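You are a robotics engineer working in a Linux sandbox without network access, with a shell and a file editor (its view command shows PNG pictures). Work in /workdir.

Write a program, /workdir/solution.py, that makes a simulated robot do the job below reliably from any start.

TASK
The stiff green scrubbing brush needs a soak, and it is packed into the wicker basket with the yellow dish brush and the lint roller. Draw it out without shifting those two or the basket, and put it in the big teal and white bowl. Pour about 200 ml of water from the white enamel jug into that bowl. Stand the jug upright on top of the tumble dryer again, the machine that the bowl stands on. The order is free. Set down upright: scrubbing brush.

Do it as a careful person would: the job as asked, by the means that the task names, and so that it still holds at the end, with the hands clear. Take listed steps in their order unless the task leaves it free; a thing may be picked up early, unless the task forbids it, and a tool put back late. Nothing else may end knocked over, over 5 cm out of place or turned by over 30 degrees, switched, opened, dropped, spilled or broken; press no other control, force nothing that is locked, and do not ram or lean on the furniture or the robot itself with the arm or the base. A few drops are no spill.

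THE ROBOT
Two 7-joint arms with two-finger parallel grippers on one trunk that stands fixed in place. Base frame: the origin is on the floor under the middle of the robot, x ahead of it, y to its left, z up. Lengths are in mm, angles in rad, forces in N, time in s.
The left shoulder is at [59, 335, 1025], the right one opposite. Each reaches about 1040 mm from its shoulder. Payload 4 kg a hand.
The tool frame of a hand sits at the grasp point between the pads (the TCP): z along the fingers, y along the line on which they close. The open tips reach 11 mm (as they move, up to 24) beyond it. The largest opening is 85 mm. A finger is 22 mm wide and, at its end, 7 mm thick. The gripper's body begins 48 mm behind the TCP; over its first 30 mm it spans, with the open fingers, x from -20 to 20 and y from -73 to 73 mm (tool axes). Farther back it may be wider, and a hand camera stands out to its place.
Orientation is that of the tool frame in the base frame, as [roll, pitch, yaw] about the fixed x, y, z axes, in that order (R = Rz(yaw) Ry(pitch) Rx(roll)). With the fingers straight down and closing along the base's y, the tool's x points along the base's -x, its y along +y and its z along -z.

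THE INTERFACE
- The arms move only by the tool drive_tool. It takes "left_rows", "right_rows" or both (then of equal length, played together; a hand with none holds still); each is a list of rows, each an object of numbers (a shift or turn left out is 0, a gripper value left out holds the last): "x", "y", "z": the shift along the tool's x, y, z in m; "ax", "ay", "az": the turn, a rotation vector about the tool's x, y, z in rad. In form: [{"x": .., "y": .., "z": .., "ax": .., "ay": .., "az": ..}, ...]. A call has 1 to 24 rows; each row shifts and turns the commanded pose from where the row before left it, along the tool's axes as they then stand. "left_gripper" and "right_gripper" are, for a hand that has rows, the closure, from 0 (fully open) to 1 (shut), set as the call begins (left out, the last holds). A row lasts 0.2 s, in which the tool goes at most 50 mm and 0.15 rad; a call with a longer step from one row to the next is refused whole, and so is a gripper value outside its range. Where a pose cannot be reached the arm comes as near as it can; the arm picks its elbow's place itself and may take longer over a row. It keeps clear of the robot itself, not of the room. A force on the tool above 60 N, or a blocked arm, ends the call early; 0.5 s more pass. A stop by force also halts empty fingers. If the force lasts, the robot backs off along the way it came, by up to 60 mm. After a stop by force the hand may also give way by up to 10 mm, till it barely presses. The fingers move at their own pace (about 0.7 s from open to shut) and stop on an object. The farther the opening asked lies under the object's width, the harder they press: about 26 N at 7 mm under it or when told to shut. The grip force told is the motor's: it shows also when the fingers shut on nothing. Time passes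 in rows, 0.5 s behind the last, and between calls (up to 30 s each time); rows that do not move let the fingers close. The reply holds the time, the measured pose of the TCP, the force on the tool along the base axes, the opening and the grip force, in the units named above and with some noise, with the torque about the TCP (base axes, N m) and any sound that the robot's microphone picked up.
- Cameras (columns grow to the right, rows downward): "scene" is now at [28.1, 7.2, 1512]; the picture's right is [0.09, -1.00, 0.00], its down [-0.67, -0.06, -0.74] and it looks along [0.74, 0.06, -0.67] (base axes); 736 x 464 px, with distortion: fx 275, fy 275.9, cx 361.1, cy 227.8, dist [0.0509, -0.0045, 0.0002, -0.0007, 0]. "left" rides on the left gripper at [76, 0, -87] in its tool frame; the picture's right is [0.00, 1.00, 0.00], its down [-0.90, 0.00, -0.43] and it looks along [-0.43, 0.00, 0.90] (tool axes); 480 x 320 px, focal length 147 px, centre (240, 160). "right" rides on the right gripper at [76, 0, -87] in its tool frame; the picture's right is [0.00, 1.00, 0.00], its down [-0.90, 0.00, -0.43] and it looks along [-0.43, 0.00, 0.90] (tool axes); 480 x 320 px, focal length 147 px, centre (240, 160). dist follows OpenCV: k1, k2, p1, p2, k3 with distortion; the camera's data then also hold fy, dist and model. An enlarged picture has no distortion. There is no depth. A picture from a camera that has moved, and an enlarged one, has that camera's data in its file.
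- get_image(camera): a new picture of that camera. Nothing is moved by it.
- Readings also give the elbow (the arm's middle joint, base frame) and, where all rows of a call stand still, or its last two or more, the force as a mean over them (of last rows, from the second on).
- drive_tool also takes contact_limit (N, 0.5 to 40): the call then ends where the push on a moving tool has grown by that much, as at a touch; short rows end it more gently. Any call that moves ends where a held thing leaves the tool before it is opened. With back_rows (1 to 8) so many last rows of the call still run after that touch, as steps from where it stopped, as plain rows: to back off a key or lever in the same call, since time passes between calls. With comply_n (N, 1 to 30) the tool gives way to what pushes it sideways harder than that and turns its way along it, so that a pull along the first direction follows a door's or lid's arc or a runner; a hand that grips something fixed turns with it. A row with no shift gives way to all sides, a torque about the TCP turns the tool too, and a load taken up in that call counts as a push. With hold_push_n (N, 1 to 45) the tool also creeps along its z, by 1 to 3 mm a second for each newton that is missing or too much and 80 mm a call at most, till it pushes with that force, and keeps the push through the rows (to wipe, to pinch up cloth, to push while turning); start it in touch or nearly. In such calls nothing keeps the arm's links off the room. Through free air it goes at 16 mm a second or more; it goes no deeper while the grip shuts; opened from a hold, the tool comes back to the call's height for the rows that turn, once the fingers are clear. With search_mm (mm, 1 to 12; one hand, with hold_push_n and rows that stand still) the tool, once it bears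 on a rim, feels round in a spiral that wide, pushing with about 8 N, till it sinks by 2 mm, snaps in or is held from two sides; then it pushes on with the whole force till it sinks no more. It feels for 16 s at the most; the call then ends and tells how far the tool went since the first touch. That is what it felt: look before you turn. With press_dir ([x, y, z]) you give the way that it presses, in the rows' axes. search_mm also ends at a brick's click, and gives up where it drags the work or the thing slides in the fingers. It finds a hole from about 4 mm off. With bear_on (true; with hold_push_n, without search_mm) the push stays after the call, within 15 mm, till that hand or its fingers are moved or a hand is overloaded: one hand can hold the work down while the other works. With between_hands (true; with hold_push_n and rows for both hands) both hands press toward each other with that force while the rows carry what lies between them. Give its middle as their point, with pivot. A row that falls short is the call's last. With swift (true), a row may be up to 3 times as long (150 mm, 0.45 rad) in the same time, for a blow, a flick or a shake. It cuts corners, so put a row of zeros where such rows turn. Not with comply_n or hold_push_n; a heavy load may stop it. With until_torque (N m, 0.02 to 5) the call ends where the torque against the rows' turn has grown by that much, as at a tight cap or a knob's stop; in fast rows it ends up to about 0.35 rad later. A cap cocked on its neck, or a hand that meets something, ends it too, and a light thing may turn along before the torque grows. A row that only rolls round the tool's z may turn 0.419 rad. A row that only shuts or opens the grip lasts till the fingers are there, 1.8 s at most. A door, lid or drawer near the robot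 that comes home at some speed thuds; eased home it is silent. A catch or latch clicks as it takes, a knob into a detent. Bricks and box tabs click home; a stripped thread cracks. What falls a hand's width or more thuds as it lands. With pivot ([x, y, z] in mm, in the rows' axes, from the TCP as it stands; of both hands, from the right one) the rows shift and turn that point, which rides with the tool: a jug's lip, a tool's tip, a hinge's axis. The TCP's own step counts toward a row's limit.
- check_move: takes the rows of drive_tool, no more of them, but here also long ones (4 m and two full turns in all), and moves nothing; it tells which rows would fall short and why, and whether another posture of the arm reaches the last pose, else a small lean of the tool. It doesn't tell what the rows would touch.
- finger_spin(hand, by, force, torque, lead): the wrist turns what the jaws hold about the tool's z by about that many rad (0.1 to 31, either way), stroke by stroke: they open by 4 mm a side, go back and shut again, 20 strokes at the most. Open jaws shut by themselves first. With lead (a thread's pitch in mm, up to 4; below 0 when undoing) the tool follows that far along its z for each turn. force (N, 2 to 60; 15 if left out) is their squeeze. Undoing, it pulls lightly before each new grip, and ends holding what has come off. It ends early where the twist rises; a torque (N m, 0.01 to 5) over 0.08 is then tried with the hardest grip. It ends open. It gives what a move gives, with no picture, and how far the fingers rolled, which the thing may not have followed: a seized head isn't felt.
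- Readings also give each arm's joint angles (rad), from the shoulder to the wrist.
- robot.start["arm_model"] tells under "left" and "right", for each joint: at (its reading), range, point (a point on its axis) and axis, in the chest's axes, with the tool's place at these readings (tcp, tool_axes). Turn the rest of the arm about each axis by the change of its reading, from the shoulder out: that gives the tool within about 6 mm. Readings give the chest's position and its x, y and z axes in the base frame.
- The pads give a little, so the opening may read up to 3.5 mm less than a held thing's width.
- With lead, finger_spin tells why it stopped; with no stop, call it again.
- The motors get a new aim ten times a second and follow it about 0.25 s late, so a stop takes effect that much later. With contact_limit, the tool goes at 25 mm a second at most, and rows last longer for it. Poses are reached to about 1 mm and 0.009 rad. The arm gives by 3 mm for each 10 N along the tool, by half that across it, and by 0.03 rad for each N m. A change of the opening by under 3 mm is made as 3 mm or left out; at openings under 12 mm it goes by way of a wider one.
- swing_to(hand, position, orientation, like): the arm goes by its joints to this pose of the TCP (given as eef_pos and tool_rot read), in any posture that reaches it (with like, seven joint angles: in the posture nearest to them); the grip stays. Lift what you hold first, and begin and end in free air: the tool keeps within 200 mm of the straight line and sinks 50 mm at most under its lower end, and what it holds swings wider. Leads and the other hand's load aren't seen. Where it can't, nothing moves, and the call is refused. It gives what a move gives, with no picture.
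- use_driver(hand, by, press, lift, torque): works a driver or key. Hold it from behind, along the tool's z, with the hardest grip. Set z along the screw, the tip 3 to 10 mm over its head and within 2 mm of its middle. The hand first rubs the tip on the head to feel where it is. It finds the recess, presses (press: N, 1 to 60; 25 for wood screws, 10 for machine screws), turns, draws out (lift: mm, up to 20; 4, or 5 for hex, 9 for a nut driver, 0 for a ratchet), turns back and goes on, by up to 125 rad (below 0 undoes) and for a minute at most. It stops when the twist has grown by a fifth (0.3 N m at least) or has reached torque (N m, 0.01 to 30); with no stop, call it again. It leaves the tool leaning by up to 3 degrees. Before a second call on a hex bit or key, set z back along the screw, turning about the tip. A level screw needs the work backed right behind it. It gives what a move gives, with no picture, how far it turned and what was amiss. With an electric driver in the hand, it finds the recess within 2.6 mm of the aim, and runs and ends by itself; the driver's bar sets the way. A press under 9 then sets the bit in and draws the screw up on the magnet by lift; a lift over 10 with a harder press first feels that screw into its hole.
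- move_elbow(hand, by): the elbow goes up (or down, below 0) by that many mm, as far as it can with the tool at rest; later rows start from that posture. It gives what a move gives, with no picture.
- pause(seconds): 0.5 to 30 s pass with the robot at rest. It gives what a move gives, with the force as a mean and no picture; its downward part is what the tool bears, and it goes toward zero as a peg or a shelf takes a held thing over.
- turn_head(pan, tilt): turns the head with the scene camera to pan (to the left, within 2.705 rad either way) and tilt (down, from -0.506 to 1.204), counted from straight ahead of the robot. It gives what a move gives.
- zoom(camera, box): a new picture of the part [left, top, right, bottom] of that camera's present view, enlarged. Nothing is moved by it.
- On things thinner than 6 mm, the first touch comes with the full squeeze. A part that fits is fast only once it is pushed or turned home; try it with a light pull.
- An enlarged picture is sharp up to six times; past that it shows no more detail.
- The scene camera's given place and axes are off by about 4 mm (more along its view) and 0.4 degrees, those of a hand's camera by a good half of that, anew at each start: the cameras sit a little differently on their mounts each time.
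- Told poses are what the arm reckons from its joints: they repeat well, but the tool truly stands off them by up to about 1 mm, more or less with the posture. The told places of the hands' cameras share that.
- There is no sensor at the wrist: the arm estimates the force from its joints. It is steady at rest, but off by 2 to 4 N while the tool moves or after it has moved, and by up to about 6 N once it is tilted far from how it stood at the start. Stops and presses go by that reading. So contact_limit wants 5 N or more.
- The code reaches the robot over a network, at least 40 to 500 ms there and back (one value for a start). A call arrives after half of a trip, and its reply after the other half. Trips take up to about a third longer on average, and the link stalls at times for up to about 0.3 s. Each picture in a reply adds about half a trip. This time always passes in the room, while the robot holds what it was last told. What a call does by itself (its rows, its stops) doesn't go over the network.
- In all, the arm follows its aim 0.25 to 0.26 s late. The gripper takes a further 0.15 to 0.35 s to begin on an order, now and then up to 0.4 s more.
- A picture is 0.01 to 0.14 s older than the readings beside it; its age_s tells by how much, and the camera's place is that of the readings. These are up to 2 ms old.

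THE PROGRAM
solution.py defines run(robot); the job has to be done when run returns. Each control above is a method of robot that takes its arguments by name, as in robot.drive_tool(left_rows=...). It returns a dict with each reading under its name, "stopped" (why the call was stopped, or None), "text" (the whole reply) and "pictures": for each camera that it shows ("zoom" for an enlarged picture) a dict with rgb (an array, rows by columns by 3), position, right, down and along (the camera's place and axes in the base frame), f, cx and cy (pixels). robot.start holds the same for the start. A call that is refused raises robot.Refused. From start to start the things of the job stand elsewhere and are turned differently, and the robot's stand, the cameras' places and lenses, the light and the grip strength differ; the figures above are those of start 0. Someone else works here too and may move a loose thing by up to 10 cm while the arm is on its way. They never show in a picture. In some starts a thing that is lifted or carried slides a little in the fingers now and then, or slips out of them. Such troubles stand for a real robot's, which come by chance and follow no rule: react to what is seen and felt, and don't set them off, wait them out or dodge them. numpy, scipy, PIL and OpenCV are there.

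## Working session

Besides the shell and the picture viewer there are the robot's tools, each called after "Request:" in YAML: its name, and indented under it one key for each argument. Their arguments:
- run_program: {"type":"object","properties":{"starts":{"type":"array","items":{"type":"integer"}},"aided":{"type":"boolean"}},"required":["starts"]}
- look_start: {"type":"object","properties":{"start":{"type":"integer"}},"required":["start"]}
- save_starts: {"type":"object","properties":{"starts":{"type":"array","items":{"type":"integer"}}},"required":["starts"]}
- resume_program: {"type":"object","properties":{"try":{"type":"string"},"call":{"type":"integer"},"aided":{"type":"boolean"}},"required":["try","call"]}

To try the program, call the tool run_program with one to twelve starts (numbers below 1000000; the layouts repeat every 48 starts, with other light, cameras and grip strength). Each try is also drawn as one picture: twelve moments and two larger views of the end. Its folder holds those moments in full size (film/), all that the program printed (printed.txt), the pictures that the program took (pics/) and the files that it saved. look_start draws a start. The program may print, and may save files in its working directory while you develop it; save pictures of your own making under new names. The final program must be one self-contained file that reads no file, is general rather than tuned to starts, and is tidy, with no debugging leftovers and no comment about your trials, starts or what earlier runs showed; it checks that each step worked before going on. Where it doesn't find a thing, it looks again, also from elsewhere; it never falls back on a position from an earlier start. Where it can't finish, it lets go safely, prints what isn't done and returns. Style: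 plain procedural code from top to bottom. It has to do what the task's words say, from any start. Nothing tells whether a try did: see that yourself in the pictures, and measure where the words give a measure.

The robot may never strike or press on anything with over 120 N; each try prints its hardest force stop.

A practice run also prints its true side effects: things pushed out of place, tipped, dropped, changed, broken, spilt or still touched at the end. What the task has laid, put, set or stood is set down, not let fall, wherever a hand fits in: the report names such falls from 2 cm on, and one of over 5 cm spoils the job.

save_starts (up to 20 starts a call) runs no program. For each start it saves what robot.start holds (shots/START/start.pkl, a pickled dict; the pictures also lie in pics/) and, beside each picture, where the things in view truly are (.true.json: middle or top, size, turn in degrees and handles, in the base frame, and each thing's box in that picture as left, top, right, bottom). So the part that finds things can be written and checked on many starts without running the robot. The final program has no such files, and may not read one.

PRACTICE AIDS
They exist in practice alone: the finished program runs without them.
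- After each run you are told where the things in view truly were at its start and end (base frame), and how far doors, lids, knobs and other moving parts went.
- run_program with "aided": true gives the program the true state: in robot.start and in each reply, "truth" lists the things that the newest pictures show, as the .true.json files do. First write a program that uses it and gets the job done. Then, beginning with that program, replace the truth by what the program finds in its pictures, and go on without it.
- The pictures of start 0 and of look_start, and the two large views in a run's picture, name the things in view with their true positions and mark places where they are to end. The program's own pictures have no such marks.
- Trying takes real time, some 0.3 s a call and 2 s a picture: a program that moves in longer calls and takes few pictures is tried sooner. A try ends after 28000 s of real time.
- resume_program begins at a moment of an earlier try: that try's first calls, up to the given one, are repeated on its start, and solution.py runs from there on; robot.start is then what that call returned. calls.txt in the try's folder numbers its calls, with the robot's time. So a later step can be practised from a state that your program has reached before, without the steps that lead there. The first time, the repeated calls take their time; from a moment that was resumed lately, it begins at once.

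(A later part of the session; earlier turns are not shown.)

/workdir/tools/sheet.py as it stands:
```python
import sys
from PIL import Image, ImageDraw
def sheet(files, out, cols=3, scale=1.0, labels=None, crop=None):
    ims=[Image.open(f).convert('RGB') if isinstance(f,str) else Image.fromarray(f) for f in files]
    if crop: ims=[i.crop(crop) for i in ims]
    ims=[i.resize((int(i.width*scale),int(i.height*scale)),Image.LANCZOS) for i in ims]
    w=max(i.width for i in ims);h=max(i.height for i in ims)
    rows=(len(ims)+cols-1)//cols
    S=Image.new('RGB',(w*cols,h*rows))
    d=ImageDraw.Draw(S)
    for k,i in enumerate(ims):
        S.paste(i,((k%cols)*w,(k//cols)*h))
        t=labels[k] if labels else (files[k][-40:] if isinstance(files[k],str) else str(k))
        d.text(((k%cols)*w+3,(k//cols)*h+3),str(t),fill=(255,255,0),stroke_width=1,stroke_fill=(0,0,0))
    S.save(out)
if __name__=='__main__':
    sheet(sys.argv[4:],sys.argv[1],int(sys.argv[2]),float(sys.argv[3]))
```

View /workdir/runs/002_start0/film.png

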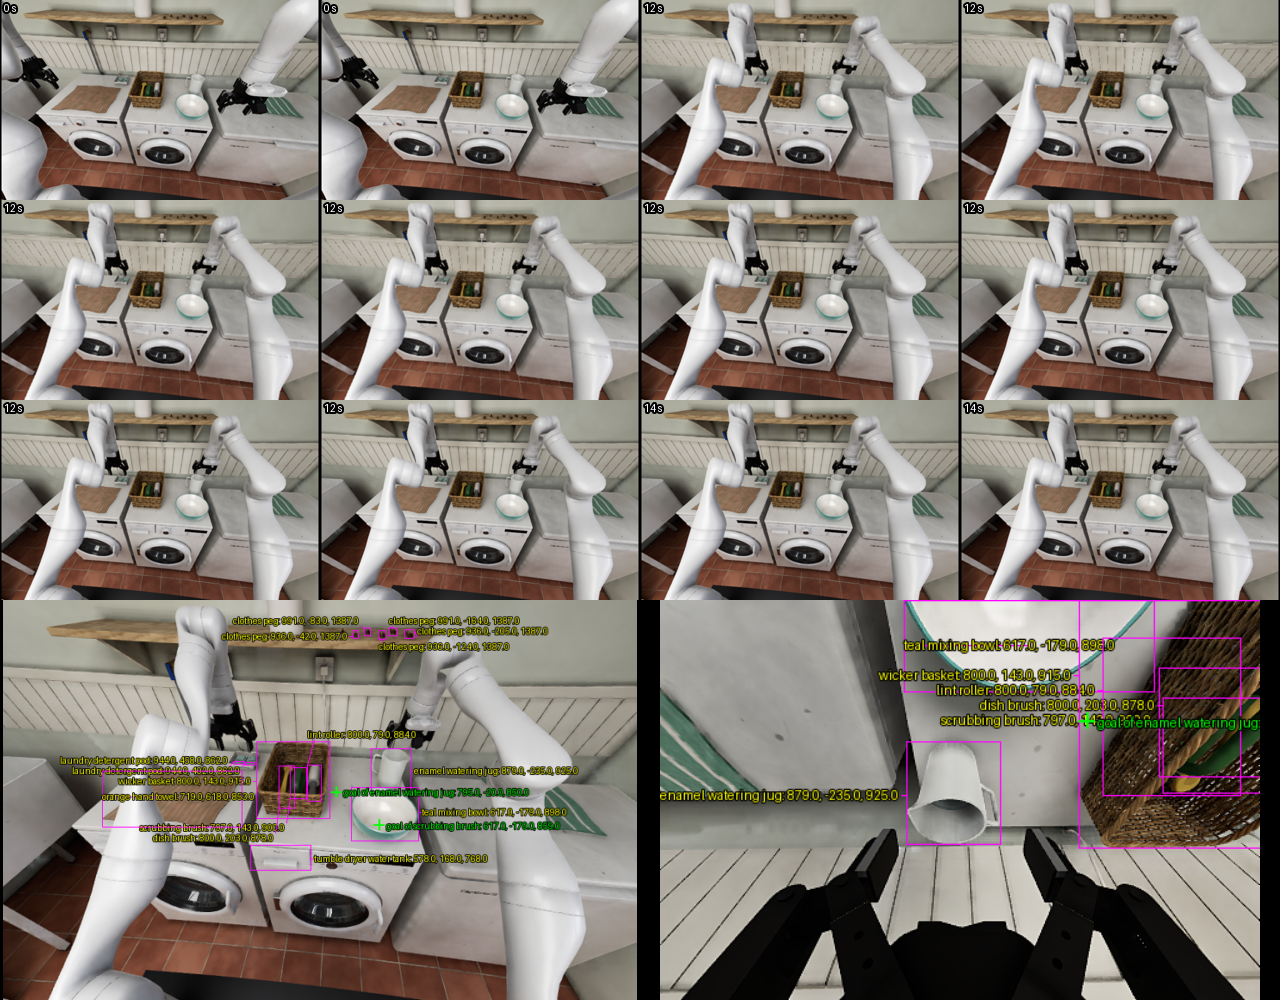

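```bash
cd /workdir; P=runs/002_start0/pics; python3 tools/sheet.py view/a.png 3 0.9 $P/001_zoom.png $P/002_zoom.png $P/003_zoom.png $P/005_left.png $P/010_right.png $P/011_zoom.png
```

```text
(no output)
```

View /workdir/view/a.png

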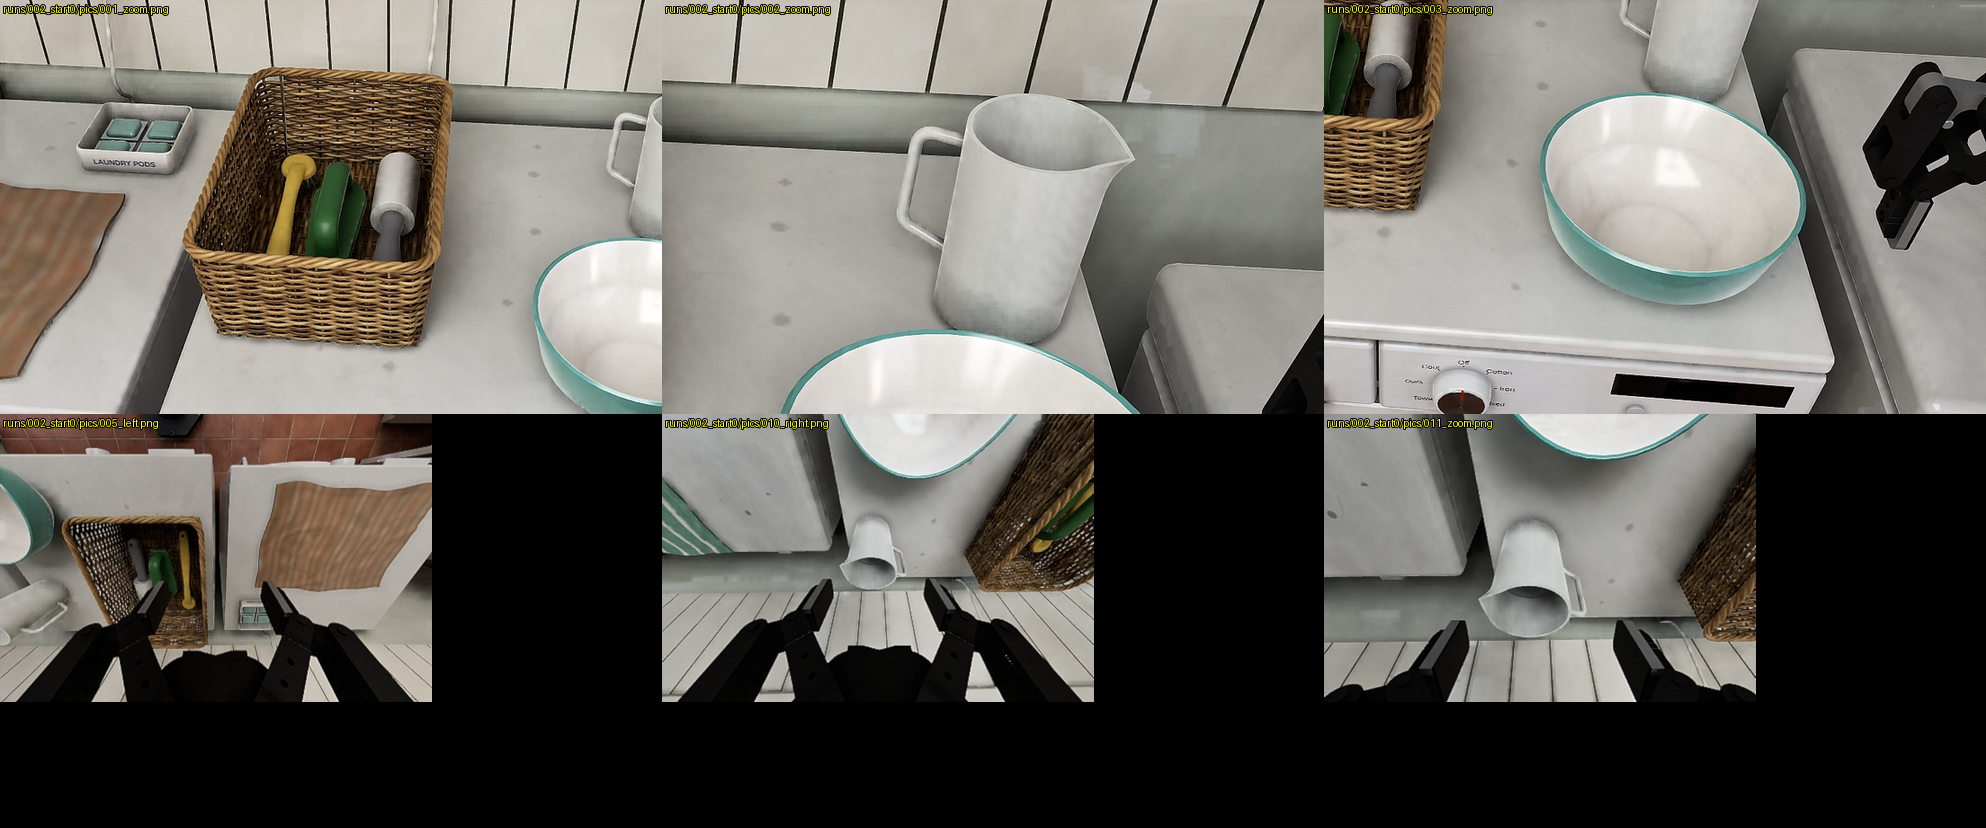

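```bash
cd /workdir; cat > tools/kin.py <<'E'
import numpy as np
from scipy.spatial.transform import Rotation as Rot
def rod(a,t):
    K=np.array([[0,-a[2],a[1]],[a[2],0,-a[0]],[-a[1],a[0],0]])
    return np.eye(3)+np.sin(t)*K+(1-np.cos(t))*K@K
class Arm:
    def __init__(s,start,hand):
        m=start['arm_model'][hand]
        C=np.array(start['chest axes']).T; c=np.array(start['chest position'])
        s.at=np.array(m['at']); s.lim=np.array(m['range'])
        s.pt=np.array(m['point'])@C.T+c; s.ax=np.array(m['axis'])@C.T; s.ax/=np.linalg.norm(s.ax,axis=1)[:,None]
        s.tcp=C@np.array(m['tcp'])+c; s.R=C@np.array(m['tool_axes']).T
    def fk(s,q):
        R=np.eye(3);t=np.zeros(3);P=[];A=[]
        for i in range(7):
            P.append(R@s.pt[i]+t);A.append(R@s.ax[i])
            r=rod(s.ax[i],q[i]-s.at[i])
            t=t+R@(s.pt[i]-r@s.pt[i]);R=R@r
        return R@s.tcp+t,R@s.R,np.array(P),np.array(A)
    def ik(s,p,Rt,q0,it=80,margin=0.06,pull=None):
        q=np.array(q0,float)
        for k in range(it):
            x,R,P,A=s.fk(q)
            e=np.r_[(p-x)/300,Rot.from_matrix(Rt@R.T).as_rotvec()]
            if np.linalg.norm(e)<1e-3: return q,True
            J=np.r_[np.cross(A,x-P).T/300,A.T]
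            dq=J.T@np.linalg.solve(J@J.T+0.002*np.eye(6),e)
            dq*=min(1,0.4/np.abs(dq).max())
            q=np.clip(q+dq,s.lim[:,0]+margin,s.lim[:,1]-margin)
        return q,False
E
python3 -c "
import sys;sys.path.insert(0,'tools')
from kin import *
import pickle
np.set_printoptions(precision=3,suppress=True)
d=pickle.load(open('shots/0/start.pkl','rb'))
for h in ('left','right'):
    a=Arm(d,h)
    x,R,P,A=a.fk(np.zeros(7)); print(x,R,P,A,sep='\n')
a=Arm(d,'right');print(a.fk([3.081, -1.009, 1.808, 0.375, 1.23, 1.693, 2.827])[:3])
for s in range(20):
    d=pickle.load(open(f'shots/{s}/start.pkl','rb')); print(s,d['left_joint angles'],d['right_joint angles'],d['head pan, tilt'],d['pictures']['scene']['position'],d['pictures']['left']['f'],d['pictures']['right']['f'],d['left_tool_rot'],d['right_tool_rot'])
"
```

```text
[  60.018  328.668 2069.48 ]
[[-1. -0.  0.]
 [ 0. -1.  0.]
 [ 0.  0.  1.]]
[[  59.966  329.988  896.5  ]
 [  59.978  335.373 1024.9  ]
 [  59.946  341.701 1235.286]
 [  59.98   335.364 1445.61 ]
 [  59.978  328.957 1654.079]
 [  59.963  328.825 1759.98 ]
 [  59.953  328.633 1927.38 ]]
[[ 0.  0. -1.]
 [ 0.  1.  0.]
 [ 0. -0.  1.]
 [ 0.  1. -0.]
 [-0. -0.  1.]
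 [ 0.  1. -0.]
 [ 0.  0.  1.]]
[  59.759 -328.768 2069.464]
[[-1. -0. -0.]
 [ 0. -1. -0.]
 [-0. -0.  1.]]
[[  59.834 -330.012  896.5  ]
 [  59.832 -335.383 1024.9  ]
 [  59.829 -341.786 1235.328]
 [  59.827 -335.374 1445.647]
 [  59.837 -329.039 1654.077]
 [  59.786 -328.89  1759.964]
 [  59.779 -328.714 1927.464]]
[[ 0.  0.  1.]
 [ 0.  1.  0.]
 [-0. -0. -1.]
 [ 0.  1.  0.]
 [-0.  0. -1.]
 [ 0.  1.  0.]
 [ 0.  0. -1.]]
(array([ 776.795, -234.976, 1099.304]), array([[-0.947, -0.005,  0.32 ],
       [ 0.   ,  1.   ,  0.017],
       [-0.32 ,  0.017, -0.947]]), array([[  59.834, -330.012,  896.5  ],
       [  60.161, -324.651, 1024.9  ],
       [ 238.307, -329.073, 1136.995],
       [ 412.744, -338.187, 1254.314],
       [ 587.436, -272.98 , 1347.664],
       [ 677.736, -240.571, 1392.47 ],
       [ 731.327, -237.484, 1233.804]]))
0 [-0.265, 0.424, 0.574, 1.011, -0.23, 1.763, -2.389] [2.077, -0.48, 1.232, 1.522, 0.461, 1.768, 2.356] [0.086, 0.737] [  28.1    7.2 1512. ] 147.3 147.3 [3.141, 0.0, -3.141] [3.142, 0.0, -3.141]
1 [-0.154, 0.093, 0.616, 1.335, -0.054, 1.731, -2.384] [-0.035, 0.236, -0.576, 1.276, 0.129, 1.665, 2.625] [0.023, 0.689] [  30.3    2.  1516.1] 147.3 147.3 [-3.141, 0.0, -3.14] [-3.141, 0.0, -3.141]
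2 [-0.164, 0.278, -0.792, 1.265, 0.197, 1.677, 2.555] [0.496, 0.049, -0.035, 1.243, 0.002, 1.848, 2.609] [-0.098, 0.88] [  21.1   -7.6 1500.5] 147.3 147.3 [-3.141, 0.0, -3.142] [3.142, 0.002, 3.142]
3 [0.518, 0.459, -0.206, 0.922, 0.093, 1.77, 2.457] [2.161, -0.525, 1.232, 1.503, 0.506, 1.796, 2.288] [-0.227, 0.892] [  18.8  -17.2 1499.5] 147.3 147.3 [3.141, 0.0, 3.141] [3.141, 0.002, 3.14]
4 [-0.185, 0.096, 0.593, 1.304, -0.054, 1.758, -2.375] [2.211, -0.391, 1.419, 1.375, 0.394, 1.81, 2.436] [0.307, 0.92] [  15.7   22.8 1497.3] 147.3 147.3 [3.141, 0.0, 3.141] [3.14, -0.004, -3.14]
5 [-0.346, 0.248, -0.93, 1.323, 0.199, 1.667, 2.595] [0.524, -0.005, 0.024, 1.395, 0.0, 1.751, 2.642] [0.251, 0.869] [  19.6   19.4 1501.2] 147.3 147.3 [-3.142, 0.0, 3.138] [3.141, 0.0, 3.141]
6 [-0.424, 0.08, 0.269, 1.424, -0.021, 1.639, -2.45] [0.485, -0.009, -0.01, 1.412, 0.0, 1.74, 2.646] [0.117, 0.794] [  25.2    9.6 1507.3] 147.3 147.3 [3.14, 0.002, 3.14] [-3.142, 0.0, 3.141]
7 [-0.199, 0.08, 0.447, 1.428, -0.035, 1.639, -2.496] [-0.654, 0.257, -1.237, 1.384, 0.243, 1.669, 2.594] [-0.04, 0.826] [  24.2   -3.2 1504.7] 147.3 147.3 [-3.141, 0.002, 3.138] [3.141, 0.0, 3.141]
8 [-0.628, 0.084, 0.017, 1.415, -0.002, 1.641, -2.494] [2.138, -0.513, 1.232, 1.51, 0.494, 1.787, 2.306] [0.068, 0.808] [  25.     5.5 1506.2] 147.3 147.3 [3.141, 0.001, 3.14] [3.14, 0.002, -3.141]
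9 [-0.309, 0.08, 0.37, 1.426, -0.03, 1.641, -2.466] [1.531, -0.12, 0.93, 1.375, 0.099, 1.834, 2.562] [-0.063, 0.841] [  23.3   -4.9 1503.5] 147.3 147.3 [-3.141, 0.0, -3.141] [3.14, 0.002, 3.14]
10 [-0.161, 0.106, 0.663, 1.251, -0.068, 1.806, -2.337] [0.206, 0.11, -0.44, 1.4, 0.049, 1.639, 2.501] [0.07, 0.899] [  20.1    5.3 1498.9] 147.3 147.3 [3.141, 0.0, 3.141] [3.142, 0.002, 3.14]
11 [-0.593, 0.101, 0.209, 1.234, -0.021, 1.808, -2.344] [0.614, 0.145, -0.012, 1.23, 0.002, 1.766, 2.515] [0.19, 0.791] [  24.4   15.6 1507.6] 147.3 147.3 [3.141, 0.0, 3.141] [3.142, 0.0, -3.141]
12 [-0.075, 0.099, 0.63, 1.281, -0.059, 1.778, -2.452] [0.539, 0.021, 0.026, 1.309, 0.0, 1.812, 2.628] [-0.173, 0.686] [  29.2  -14.8 1516.4] 147.3 147.3 [3.142, 0.0, -3.141] [3.141, 0.0, 3.141]
13 [-0.237, 0.08, 0.405, 1.428, -0.033, 1.641, -2.505] [-0.56, 0.183, -1.026, 1.395, 0.157, 1.651, 2.695] [0.065, 0.822] [  24.3    5.2 1505. ] 147.3 147.3 [-3.14, 0.0, -3.14] [-3.141, 0.0, 3.142]
14 [-0.047, 0.094, 0.67, 1.33, -0.059, 1.737, -2.435] [0.51, -0.003, 0.009, 1.407, 0.0, 1.74, 2.641] [0.077, 0.766] [  26.8    6.4 1509.5] 147.3 147.3 [-3.141, 0.0, 3.141] [3.141, 0.0, -3.141]
15 [-0.126, 0.096, 0.571, 1.292, -0.054, 1.768, -2.457] [-0.368, 0.246, -0.951, 1.326, 0.201, 1.667, 2.594] [-0.127, 0.846] [  22.5  -10.  1502.9] 147.3 147.3 [-3.14, 0.002, 3.14] [-3.141, 0.0, -3.141]
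16 [-0.194, 0.091, 0.564, 1.332, -0.049, 1.731, -2.395] [-0.218, 0.229, -0.766, 1.311, 0.157, 1.662, 2.621] [0.148, 0.827] [  23.3   11.8 1504.7] 147.3 147.3 [3.141, 0.0, -3.142] [3.14, 0.002, -3.142]
17 [-0.56, 0.082, 0.138, 1.422, -0.01, 1.639, -2.443] [0.557, 0.056, 0.002, 1.379, 0.0, 1.705, 2.587] [-0.113, 0.672] [  30.4   -9.9 1517.5] 147.3 147.3 [3.141, 0.0, -3.141] [3.141, 0.0, 3.141]
18 [0.08, 0.22, -0.417, 1.276, 0.089, 1.663, 2.662] [-0.021, 0.243, -0.574, 1.267, 0.133, 1.669, 2.611] [0.251, 0.813] [  22.3   20.1 1505.6] 147.3 147.3 [3.142, 0.0, 3.142] [-3.141, 0.0, 3.136]
19 [-0.565, 0.101, 0.182, 1.243, -0.019, 1.799, -2.4] [-0.681, 0.279, -1.299, 1.384, 0.271, 1.674, 2.562] [0.246, 0.665] [  28.6   21.3 1518.3] 147.3 147.3 [-3.141, 0.0, -3.141] [3.14, 0.002, -3.141]
```

```bash
cd /workdir; cat > tools/base.py <<'E'
import numpy as np, cv2, pickle
from scipy.spatial.transform import Rotation as Rot
np.set_printoptions(precision=3,suppress=True,linewidth=200)
S={}
def note(rep):
    S.update({k:v for k,v in rep.items() if k!='pictures'})
    return rep
def pose(hand):
    return np.array(S[hand+'_eef_pos'],float), Rot.from_euler('xyz', S[hand+'_tool_rot']).as_matrix()
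def rz(a): return Rot.from_euler('z',a).as_matrix()
def ry(a): return Rot.from_euler('y',a).as_matrix()
def rx(a): return Rot.from_euler('x',a).as_matrix()
def aim(az,lean,top=True,roll=0.):
    R=rz(az)@ry(-lean)@(np.diag([1.,-1,-1]) if top else np.diag([-1.,1,-1]))
    return R@rz(roll)
def rows_between(p0,R0,p1,R1,step=45.,astep=0.13):
    rv=Rot.from_matrix(R0.T@R1).as_rotvec()
    n=max(1,int(np.ceil(max(np.linalg.norm(p1-p0)/step,np.linalg.norm(rv)/astep))))
    rows=[];R=R0
    for i in range(n):
        d=R.T@(p1-p0)/n/1000; a=rv/n
        rows.append(dict(x=d[0],y=d[1],z=d[2],ax=a[0],ay=a[1],az=a[2]))
        R=R@Rot.from_rotvec(a).as_matrix()
    return [{k:float(v) for k,v in r.items()} for r in rows]
def show(hand,tag=''):
    p,R=pose(hand)
    print(tag,hand,'t',S['time'],'p',p,'z',R[:,2],'F',S[hand+'_force'],'T',S[hand+'_wrist_torque'],'w',S[hand+'_width'],S[hand+'_gripper_force'],'q',S[hand+'_joint angles'])
    for l in S['text'].split('\n'):
        if not l.startswith(('left_','right_','time','chest','head','left joints','right joints')): print('   !',l)
def move(robot,hand,p1,R1=None,step=45.,astep=0.13,**kw):
    p0,R0=pose(hand)
    if R1 is None: R1=R0
    rows=rows_between(p0,R0,np.array(p1,float),R1,step,astep)
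    for i in range(0,len(rows),24):
        rep=note(robot.drive_tool(**{hand+'_rows':rows[i:i+24]},**kw))
        if rep['stopped']: print('STOP',rep['stopped']);break
    show(hand,'move')
    return rep
def grip(robot,hand,c,n=5):
    note(robot.drive_tool(**{hand+'_rows':[{'x':0.}]*n,hand+'_gripper':c})); show(hand,'grip')
def swing(robot,hand,p,R,like=None):
    kw={} if like is None else {'like':[float(v) for v in like]}
    note(robot.swing_to(hand=hand,position=[float(v) for v in p],orientation=[float(v) for v in Rot.from_matrix(R).as_euler('xyz')],**kw)); show(hand,'swing')
def project(pic,P):
    d=np.array(P)-pic['position']
    return pic['cx']+pic['f']*(d@pic['right'])/(d@pic['along']), pic['cy']+pic['f']*(d@pic['down'])/(d@pic['along'])
def truth(rep): return {t['name']:t for t in rep['truth']}
def handzoom(robot,hand,P,half):
    p,R=pose(hand)
    c=p+R@[76,0,-87]; al=R@[-0.43,0,0.903];dn=R@[-0.903,0,-0.43];rt=R[:,1]
    d=np.array(P)-c; u=240+147.3*(d@rt)/(d@al); v=160+147.3*(d@dn)/(d@al)
    h=147.3*half/(d@al); h=min(h,160)
    u=np.clip(u,1.5*h,480-1.5*h);v=np.clip(v,h,320-h)
    return robot.zoom(camera=hand,box=[int(u-1.5*h),int(v-h),int(u+1.5*h),int(v+h)])
def scenezoom(robot,P,half):
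    pic=robot.start['pictures']['scene'] if 'scene' in robot.start.get('pictures',{}) else S['scenepic']
    u,v=project(pic,P); h=pic['f']*half/((np.array(P)-pic['position'])@pic['along'])
    return robot.zoom(camera='scene',box=[int(u-1.58*h),int(v-h),int(u+1.58*h),int(v+h)])
E
cat tools/base.py > solution.py; cat >> solution.py <<'E'
def run(robot):
    note(robot.start); T=truth(robot.start)
    b=np.array(T['scrubbing brush']['centre'],float)
    j=np.array(T['enamel watering jug']['centre'],float)
    w=np.array(T['teal mixing bowl']['centre'],float)
    scenezoom(robot,j,110)
    swing(robot,'right',[j[0]-30,j[1],1110],aim(0.25,0.7),like=[0.3,0.6,0,1.0,0,0.9,-0.8])
    handzoom(robot,'right',j+[0,0,60],90)
    robot.get_image(camera='scene')
    move(robot,'right',[j[0]-100,j[1],1010],aim(0.0,1.45))
    handzoom(robot,'right',j,130)
    move(robot,'right',[j[0]-50,j[1]-140,1010],aim(1.0,1.3))
    handzoom(robot,'right',j,130)
    move(robot,'right',[w[0]+50,w[1],1080],aim(0.3,0.45))
    handzoom(robot,'right',w,130)
    move(robot,'right',[450,-400,1150],aim(0.0,0.45))
    swing(robot,'left',[b[0]-10,b[1],1050],aim(0,0.5),like=[0.3,0.6,0,1.0,0,0.9,-0.8])
    handzoom(robot,'left',b,130)
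    robot.get_image(camera='scene')
    move(robot,'left',[b[0]-40,b[1]+130,1060],aim(0,0.5))
    handzoom(robot,'left',b,130)
    move(robot,'left',[b[0]-130,b[1],1060],aim(0,0.9))
    handzoom(robot,'left',b,130)
    scenezoom(robot,pose('left')[0]+[-50,0,50],170)
E
```

```text
(no output)
```

Request:
run_program:
  starts: [7]
  aided: true

```text
start 7: the program ran to its end; ended at 33 s after 19 calls; force stops 0; side effects: none; picture: runs/003_start7/film.png
truly, at the start (base frame, mm): scrubbing brush middle [705.0, 130.0, 900.0], turned 0.0 degrees; teal mixing bowl middle [553.0, -171.0, 898.0], turned 13.0 degrees; enamel watering jug middle [764.0, -156.0, 925.0], turned -86.0 degrees; tumble dryer top top [745.0, 30.0, 850.0], turned -90.0 degrees; dish brush middle [708.0, 190.0, 878.0], turned 0.0 degrees; lint roller middle [708.0, 66.0, 884.0], turned 0.0 degrees; tumble dryer start button middle [454.0, -225.0, 760.0], slid to -0.0 (shut 0.0, open 2.0); tumble dryer power button middle [454.0, -120.0, 760.0], slid to -0.0 (shut 0.0, open 2.0); washing machine power button middle [474.0, 520.0, 760.0], slid to -0.0 (shut 0.0, open 2.0); washing machine program dial middle [466.0, 675.0, 776.0], turned to 0.0 degrees (shut 0.0, open 315.0); washing machine start button middle [474.0, 415.0, 760.0], slid to -0.0 (shut 0.0, open 2.0)
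truly, at the end (base frame, mm): scrubbing brush middle [705.0, 130.0, 900.0], turned 0.0 degrees; teal mixing bowl middle [553.0, -171.0, 898.0], turned 13.0 degrees; enamel watering jug middle [764.0, -156.0, 925.0], turned -86.0 degrees; tumble dryer top top [745.0, 30.0, 850.0], turned -90.0 degrees; dish brush middle [708.0, 190.0, 878.0], turned 0.0 degrees; lint roller middle [708.0, 66.0, 884.0], turned 0.0 degrees; wicker basket middle [708.0, 130.0, 915.0], turned 0.0 degrees; tumble dryer water tank middle [528.0, 218.0, 768.0], slid to 0.0 (shut 0.0, open 200.0); tumble dryer program dial middle [446.0, 35.0, 776.0], turned to 0.0 degrees (shut 0.0, open 315.0); tumble dryer power button middle [454.0, -120.0, 760.0], slid to -0.0 (shut 0.0, open 2.0); washing machine start button middle [474.0, 415.0, 760.0], slid to -0.0 (shut 0.0, open 2.0); tumble dryer start button middle [454.0, -225.0, 760.0], slid to -0.0 (shut 0.0, open 2.0); tumble dryer cord middle [1007.0, 104.0, 1018.0]
truly, parts that move: tumble dryer start button slides from 0 (shut) to 2 (open) mm: -0 at the start, -0 to -0 on the way, -0 at the end; tumble dryer power button slides from 0 (shut) to 2 (open) mm: -0 at the start, -0 to -0 on the way, -0 at the end; washing machine power button slides from 0 (shut) to 2 (open) mm: -0 at the start, -0 to -0 on the way, -0 at the end; washing machine program dial turns from 0 (shut) to 315 (open) degrees: 0 at the start, 0 to 0 on the way, 0 at the end; washing machine start button slides from 0 (shut) to 2 (open) mm: -0 at the start, -0 to -0 on the way, -0 at the end; tumble dryer program dial turns from 0 (shut) to 315 (open) degrees: 0 at the start, 0 to 0 on the way, 0 at the end; tumble dryer water tank slides from 0 (shut) to 200 (open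) mm: 0 at the start, 0 to 0 on the way, 0 at the end
swing right t 9.2 p [ 733.8 -156.1 1109.8] z [ 0.622  0.161 -0.766] F [1.7, 0.0, -0.5] T [0.18, 0.17, -0.03] w 85.3 0.1 q [-0.052, 0.515, -0.522, 1.271, 0.438, 0.74, -0.293]
move right t 13.6 p [ 664.4 -156.9 1008.6] z [ 0.993 -0.001 -0.118] F [0.9, -0.3, 0.5] T [0.16, 0.11, 0.05] w 85.3 0.1 q [1.356, 1.251, 1.408, 2.236, 0.026, -0.831, -1.244]
move right t 16.1 p [ 713.6 -295.2 1009.9] z [ 0.521  0.812 -0.264] F [1.6, 1.0, 1.0] T [0.01, -0.11, 0.15] w 85.3 0.1 q [0.136, 1.07, 1.073, 1.527, 1.077, -1.951, -0.986]
move right t 19.5 p [ 603.1 -170.2 1080.6] z [ 0.418  0.126 -0.9  ] F [1.8, -1.3, -0.3] T [0.3, 0.09, 0.1] w 85.3 0.1 q [1.127, 0.817, 1.765, 1.517, 1.995, -1.44, -2.311]
move right t 21.6 p [ 449.8 -400.2 1151. ] z [ 0.437  0.001 -0.9  ] F [0.7, 0.8, -0.5] T [0.07, -0.01, -0.17] w 85.3 0.1 q [1.171, 0.548, 2.239, 1.756, 2.32, -1.511, -2.089]
swing left t 28.1 p [ 694.8  129.5 1050.2] z [ 0.479 -0.002 -0.878] F [-2.2, 0.4, -0.4] T [-0.11, -0.27, 0.0] w 85.3 0.0 q [0.337, 0.55, -0.093, 1.223, 0.298, 0.925, -0.529]
move left t 30.4 p [ 664.7  259.3 1060.3] z [ 0.479 -0.001 -0.878] F [0.4, 1.7, -0.5] T [-0.31, 0.03, -0.17] w 85.3 0.1 q [0.058, 0.393, -0.138, 1.447, 0.185, 0.819, -0.265]
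move left t 32.6 p [ 575.5  130.1 1059.4] z [ 0.784  0.002 -0.621] F [-1.8, -0.5, 1.0] T [-0.09, -0.03, 0.09] w 85.3 0.1 q [1.33, 0.251, 0.855, 2.019, 1.004, 0.298, -1.445]
```

```bash
cd /workdir; P=runs/003_start7/pics; ls $P/*.png; python3 tools/sheet.py view/a.png 3 1.0 $(ls $P/*zoom.png $P/0[0-9][1-9]_scene.png | head -9)
```

```text
runs/003_start7/pics/000_left.png
runs/003_start7/pics/000_right.png
runs/003_start7/pics/000_scene.png
runs/003_start7/pics/001_zoom.png
runs/003_start7/pics/004_zoom.png
runs/003_start7/pics/005_scene.png
runs/003_start7/pics/007_zoom.png
runs/003_start7/pics/010_zoom.png
runs/003_start7/pics/012_zoom.png
runs/003_start7/pics/017_zoom.png
runs/003_start7/pics/018_scene.png
runs/003_start7/pics/020_zoom.png
runs/003_start7/pics/022_zoom.png
runs/003_start7/pics/023_zoom.png
```

View /workdir/view/a.png

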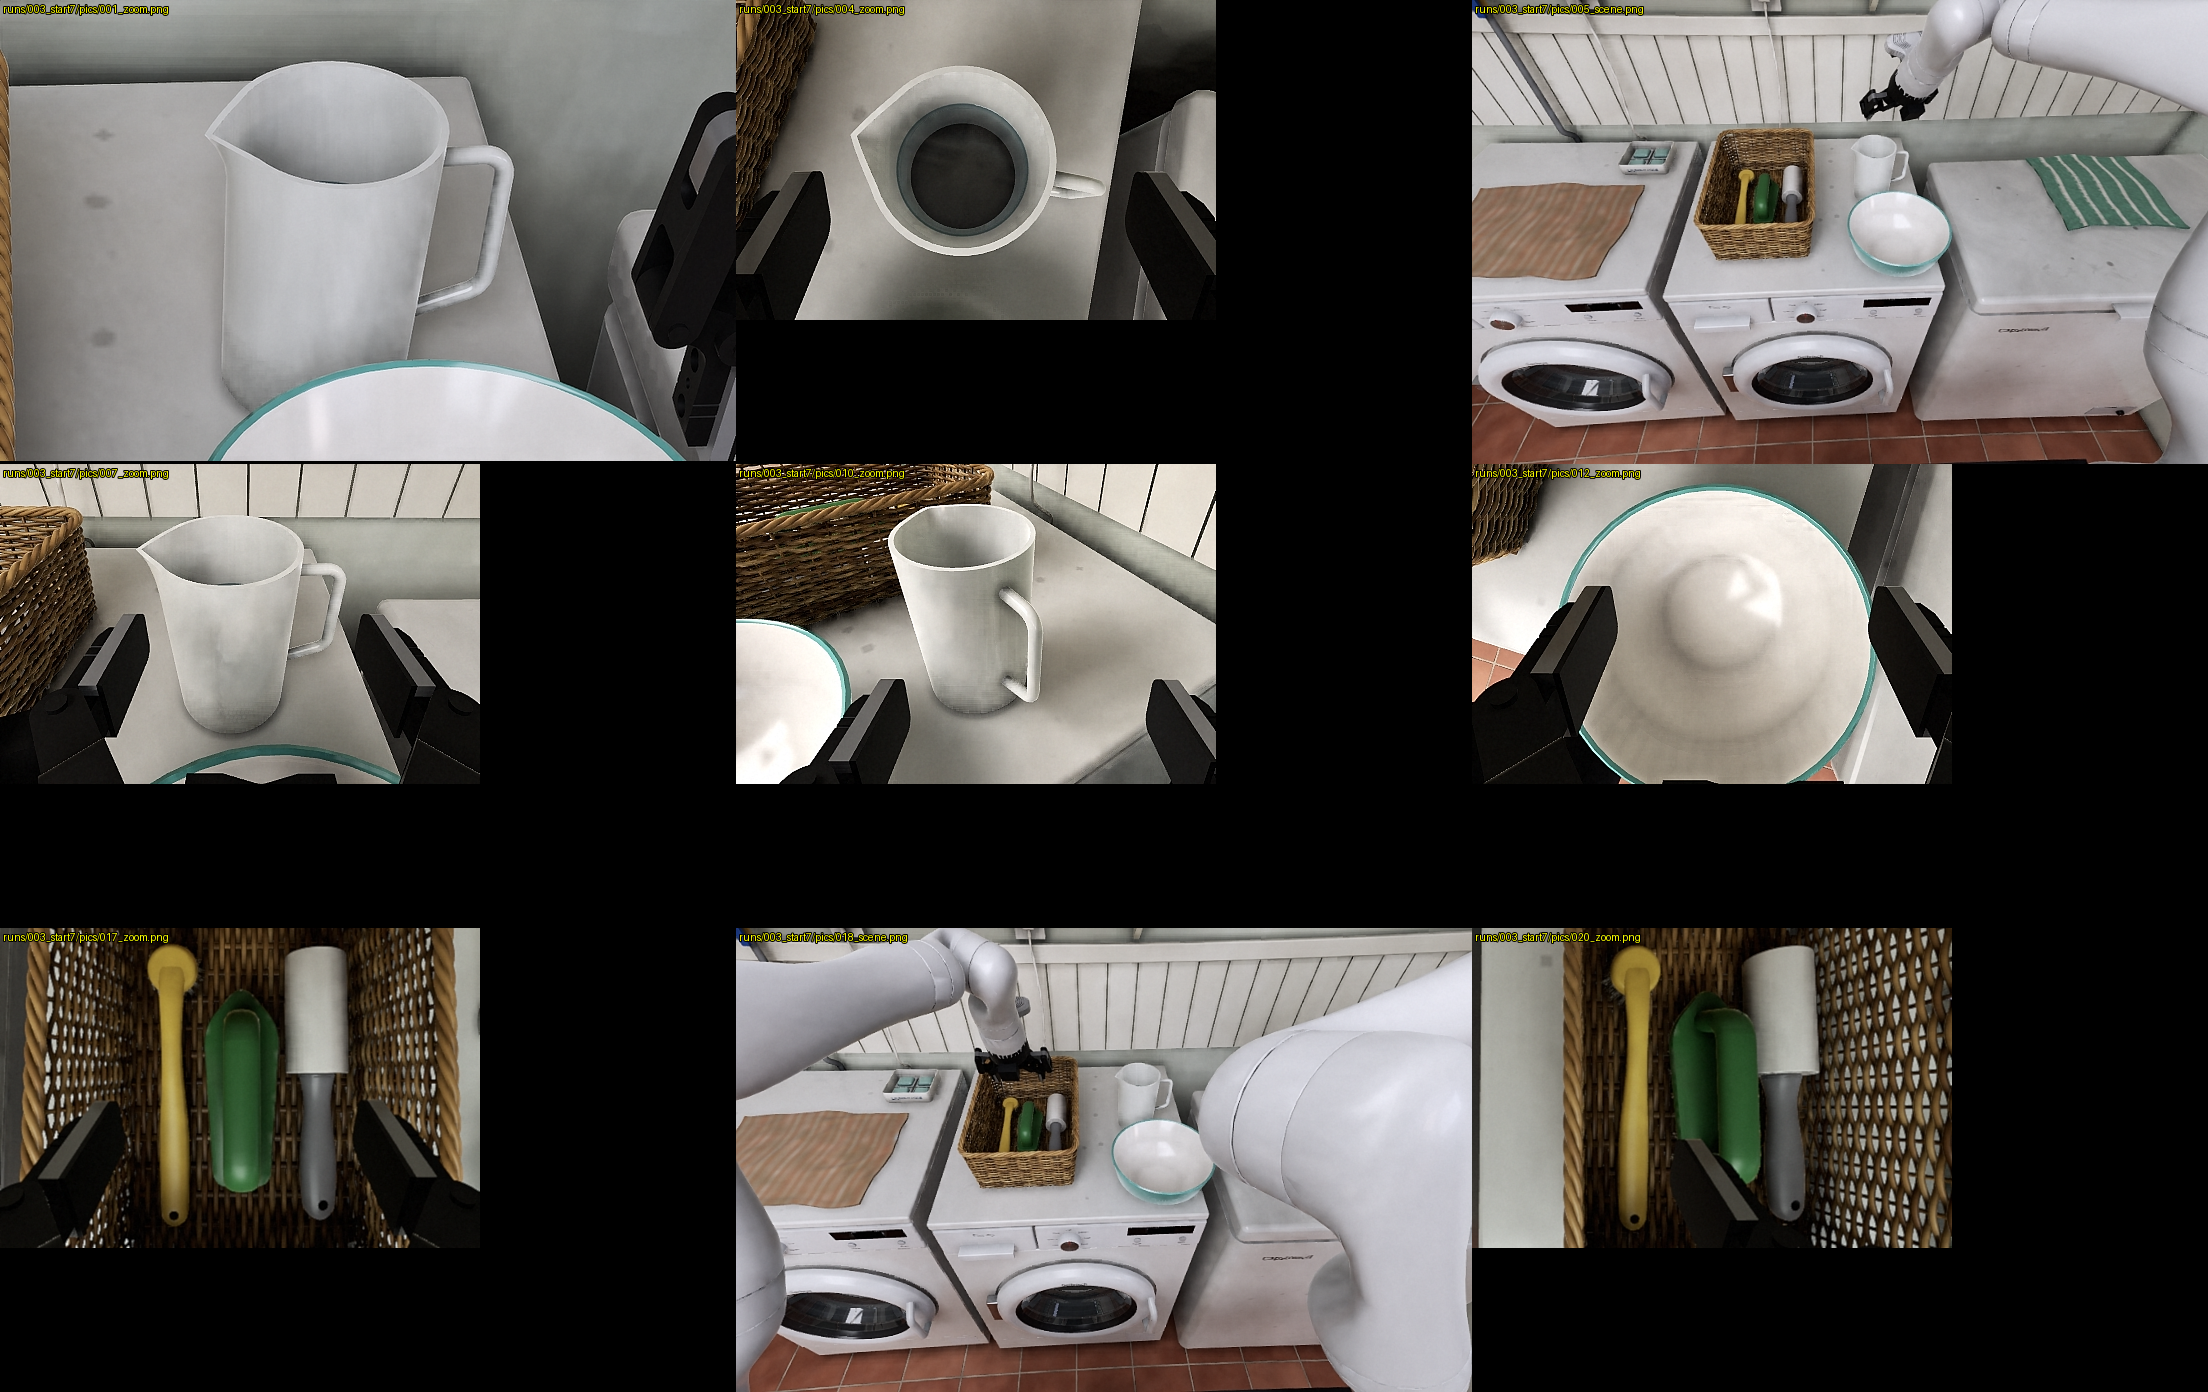

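```bash
cd /workdir; cat > tools/pv.py <<'E'
import json,numpy as np,cv2
from PIL import Image
def load(path):
    d=json.load(open(path.replace('.png','.json')))
    for k in('position','right','down','along','dist'):
        if k in d: d[k]=np.array(d[k],float)
    d['rgb']=np.array(Image.open(path).convert('RGB'))
    return d
def proj(pic,P):
    d=np.asarray(P,float)-pic['position']
    z=d@pic['along'];x=d@pic['right']/z;y=d@pic['down']/z
    if 'dist' in pic:
        k1,k2,p1,p2,k3=pic['dist'];r=x*x+y*y;g=1+k1*r+k2*r*r+k3*r**3
        x,y=x*g+2*p1*x*y+p2*(r+2*x*x),y*g+p1*(r+2*y*y)+2*p2*x*y
    return np.stack([pic['cx']+pic['f']*x,pic['cy']+pic.get('fy',pic['f'])*y],-1)
def ray(pic,u,v):
    d=pic['along']+pic['right']*(u-pic['cx'])/pic['f']+pic['down']*(v-pic['cy'])/pic['f']
    return d/np.linalg.norm(d)
def onz(pic,u,v,z):
    d=ray(pic,u,v);return pic['position']+d*(z-pic['position'][2])/d[2]
def draw(pic,curves,scale=2,col=(255,0,0)):
    im=cv2.resize(pic['rgb'],None,fx=scale,fy=scale,interpolation=cv2.INTER_CUBIC)
    for c in curves:
        for u,v in proj(pic,c):
            if abs(u)<1e4 and abs(v)<1e4: cv2.circle(im,(int(round(u*scale-.5)),int(round(v*scale-.5))),1,col,-1)
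    return im
def circle(c,r,z,n=60):
    a=np.linspace(0,2*np.pi,n,endpoint=False);return np.c_[c[0]+r*np.cos(a),c[1]+r*np.sin(a),np.full(n,z)]
def ortho(pic,origin,ex,ey,xr,yr,res=0.25,grid=10):
    xs=np.arange(xr[0],xr[1],res);ys=np.arange(yr[1],yr[0],-res)
    X,Y=np.meshgrid(xs,ys);P=np.asarray(origin,float)+X[...,None]*np.asarray(ex)+Y[...,None]*np.asarray(ey)
    uv=(proj(pic,P)-0.5).astype(np.float32)
    im=cv2.remap(pic['rgb'],uv[...,0],uv[...,1],cv2.INTER_CUBIC)
    if grid:
        for x in np.arange(np.ceil(xr[0]/grid)*grid,xr[1],grid):
            i=int(round((x-xr[0])/res)); im[::3,min(i,im.shape[1]-1)]=(255,0,0) if x%50==0 else (0,0,255)
        for y in np.arange(np.ceil(yr[0]/grid)*grid,yr[1],grid):
            i=int(round((yr[1]-y)/res)); im[min(i,im.shape[0]-1),::3]=(255,0,0) if y%50==0 else (0,0,255)
    return im
E
cat > /tmp/m.py <<'E'
import sys;sys.path.insert(0,'tools')
from pv import *;from sheet import sheet
P='runs/003_start7/pics/'
a=np.radians(-86);e=np.array([np.cos(a),np.sin(a),0]);n=np.array([-e[1],e[0],0]);Z=np.array([0,0,1.])
c=np.array([764,-156,850.])
ims=[ortho(load(P+'004_zoom.png'),c+[0,0,150],e,n,(-90,90),(-80,80)),
ortho(load(P+'007_zoom.png'),c,e,Z,(-90,90),(-10,170)),
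ortho(load(P+'001_zoom.png'),c,e,Z,(-90,90),(-10,170))]
sheet(ims,'view/a.png',3)
E
python3 /tmp/m.py
```

```text
(no output)
```

View /workdir/view/a.png

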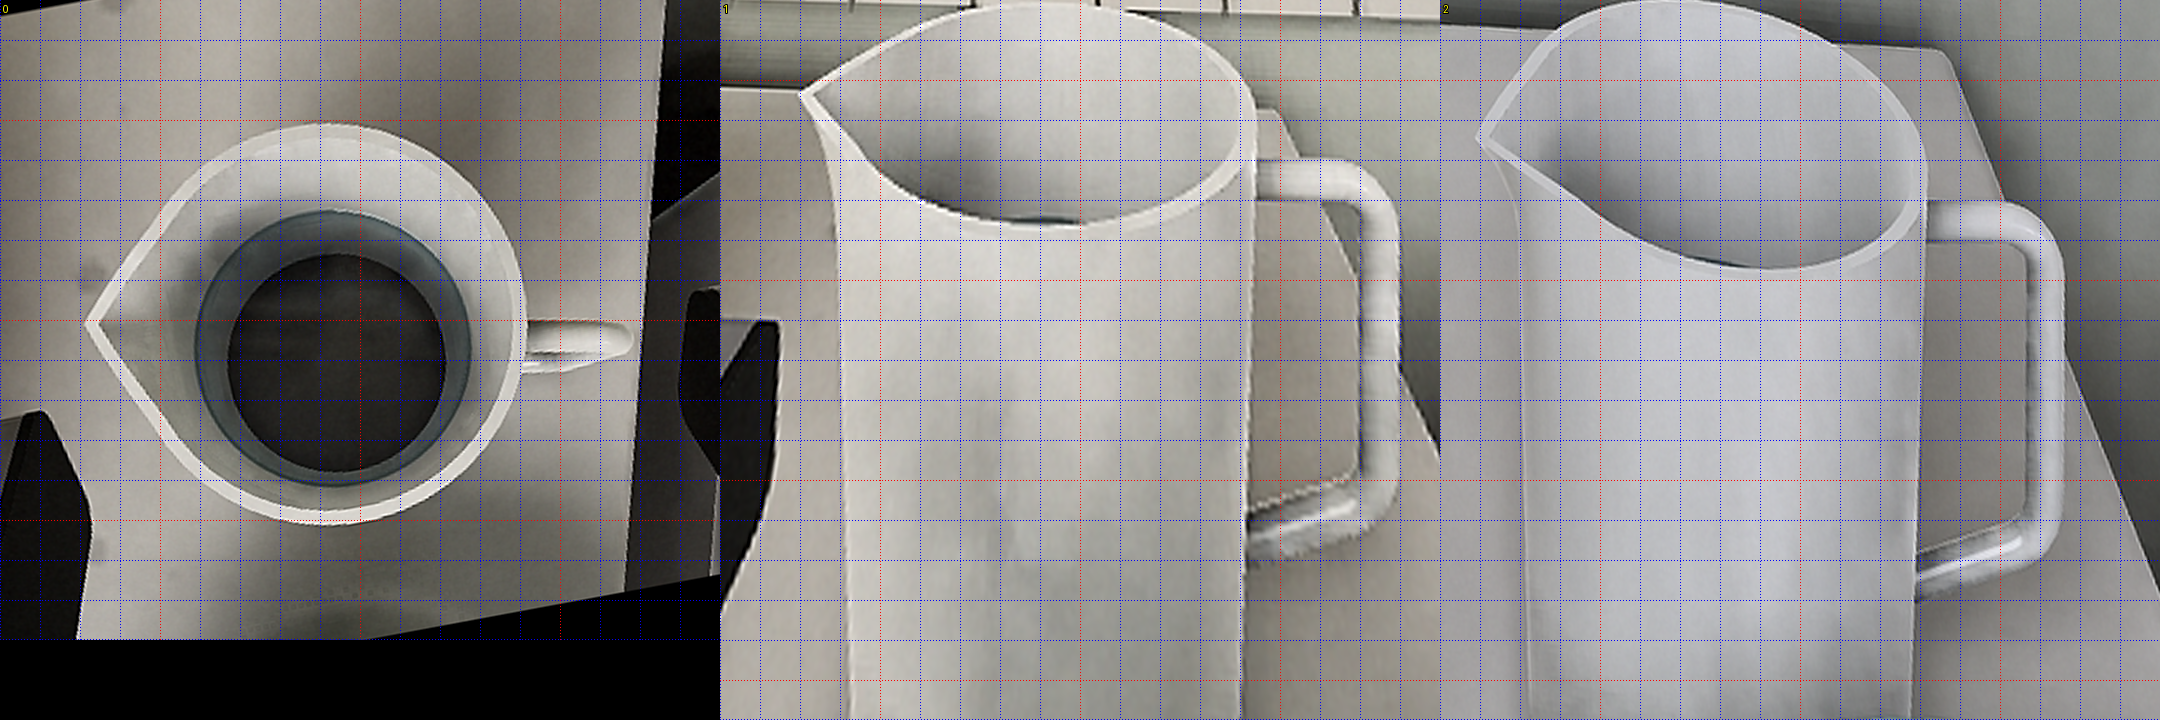

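```bash
cd /workdir; cat >> tools/base.py <<'E'
def jugframe(t):
    a=np.radians(t['yaw']);e=np.array([np.cos(a),np.sin(a),0])
    c=np.array(t['centre'],float)-8.5*e; c[2]=850
    return c,e,a
def jt(robot,cam='right',name='enamel watering jug'):
    r=robot.get_image(camera=cam); t=truth(r).get(name); print('   TRUE',t); return t
def rest(robot,hand,s=1.0):
    note(robot.pause(seconds=s)); print('   rest',S['time'],S[hand+'_mean force'],S[hand+'_wrist_torque'],S[hand+'_width'],S[hand+'_gripper_force'],S[hand+'_eef_pos'],pose(hand)[1][:,2])
E
cat tools/base.py > solution.py; cat >> solution.py <<'E'
def run(robot):
    note(robot.start); T=truth(robot.start)
    c,e,a=jugframe(T['enamel watering jug']); Z=np.array([0,0,1.])
    R=aim(a+np.pi,np.pi/2)
    g=c+76*e+118*Z
    swing(robot,'right',g+60*e+100*Z,aim(a+np.pi,1.2),like=[0.136, 1.07, 1.073, 1.527, 1.077, -1.951, -0.986])
    grip(robot,'right',0.5,2)
    move(robot,'right',g+40*e,R)
    move(robot,'right',g,R,step=15)
    rest(robot,'right')
    grip(robot,'right',1.0,6)
    rest(robot,'right')
    jt(robot)
    move(robot,'right',g+30*Z,R,step=5)
    rest(robot,'right')
    jt(robot)
    rest(robot,'right',5)
    jt(robot)
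    scenezoom(robot,c+90*Z+50*e,130)
    move(robot,'right',g+70*Z,R,step=5)
    rest(robot,'right',10)
    jt(robot)
    scenezoom(robot,c+120*Z+50*e,130)
E
```

```text
(no output)
```

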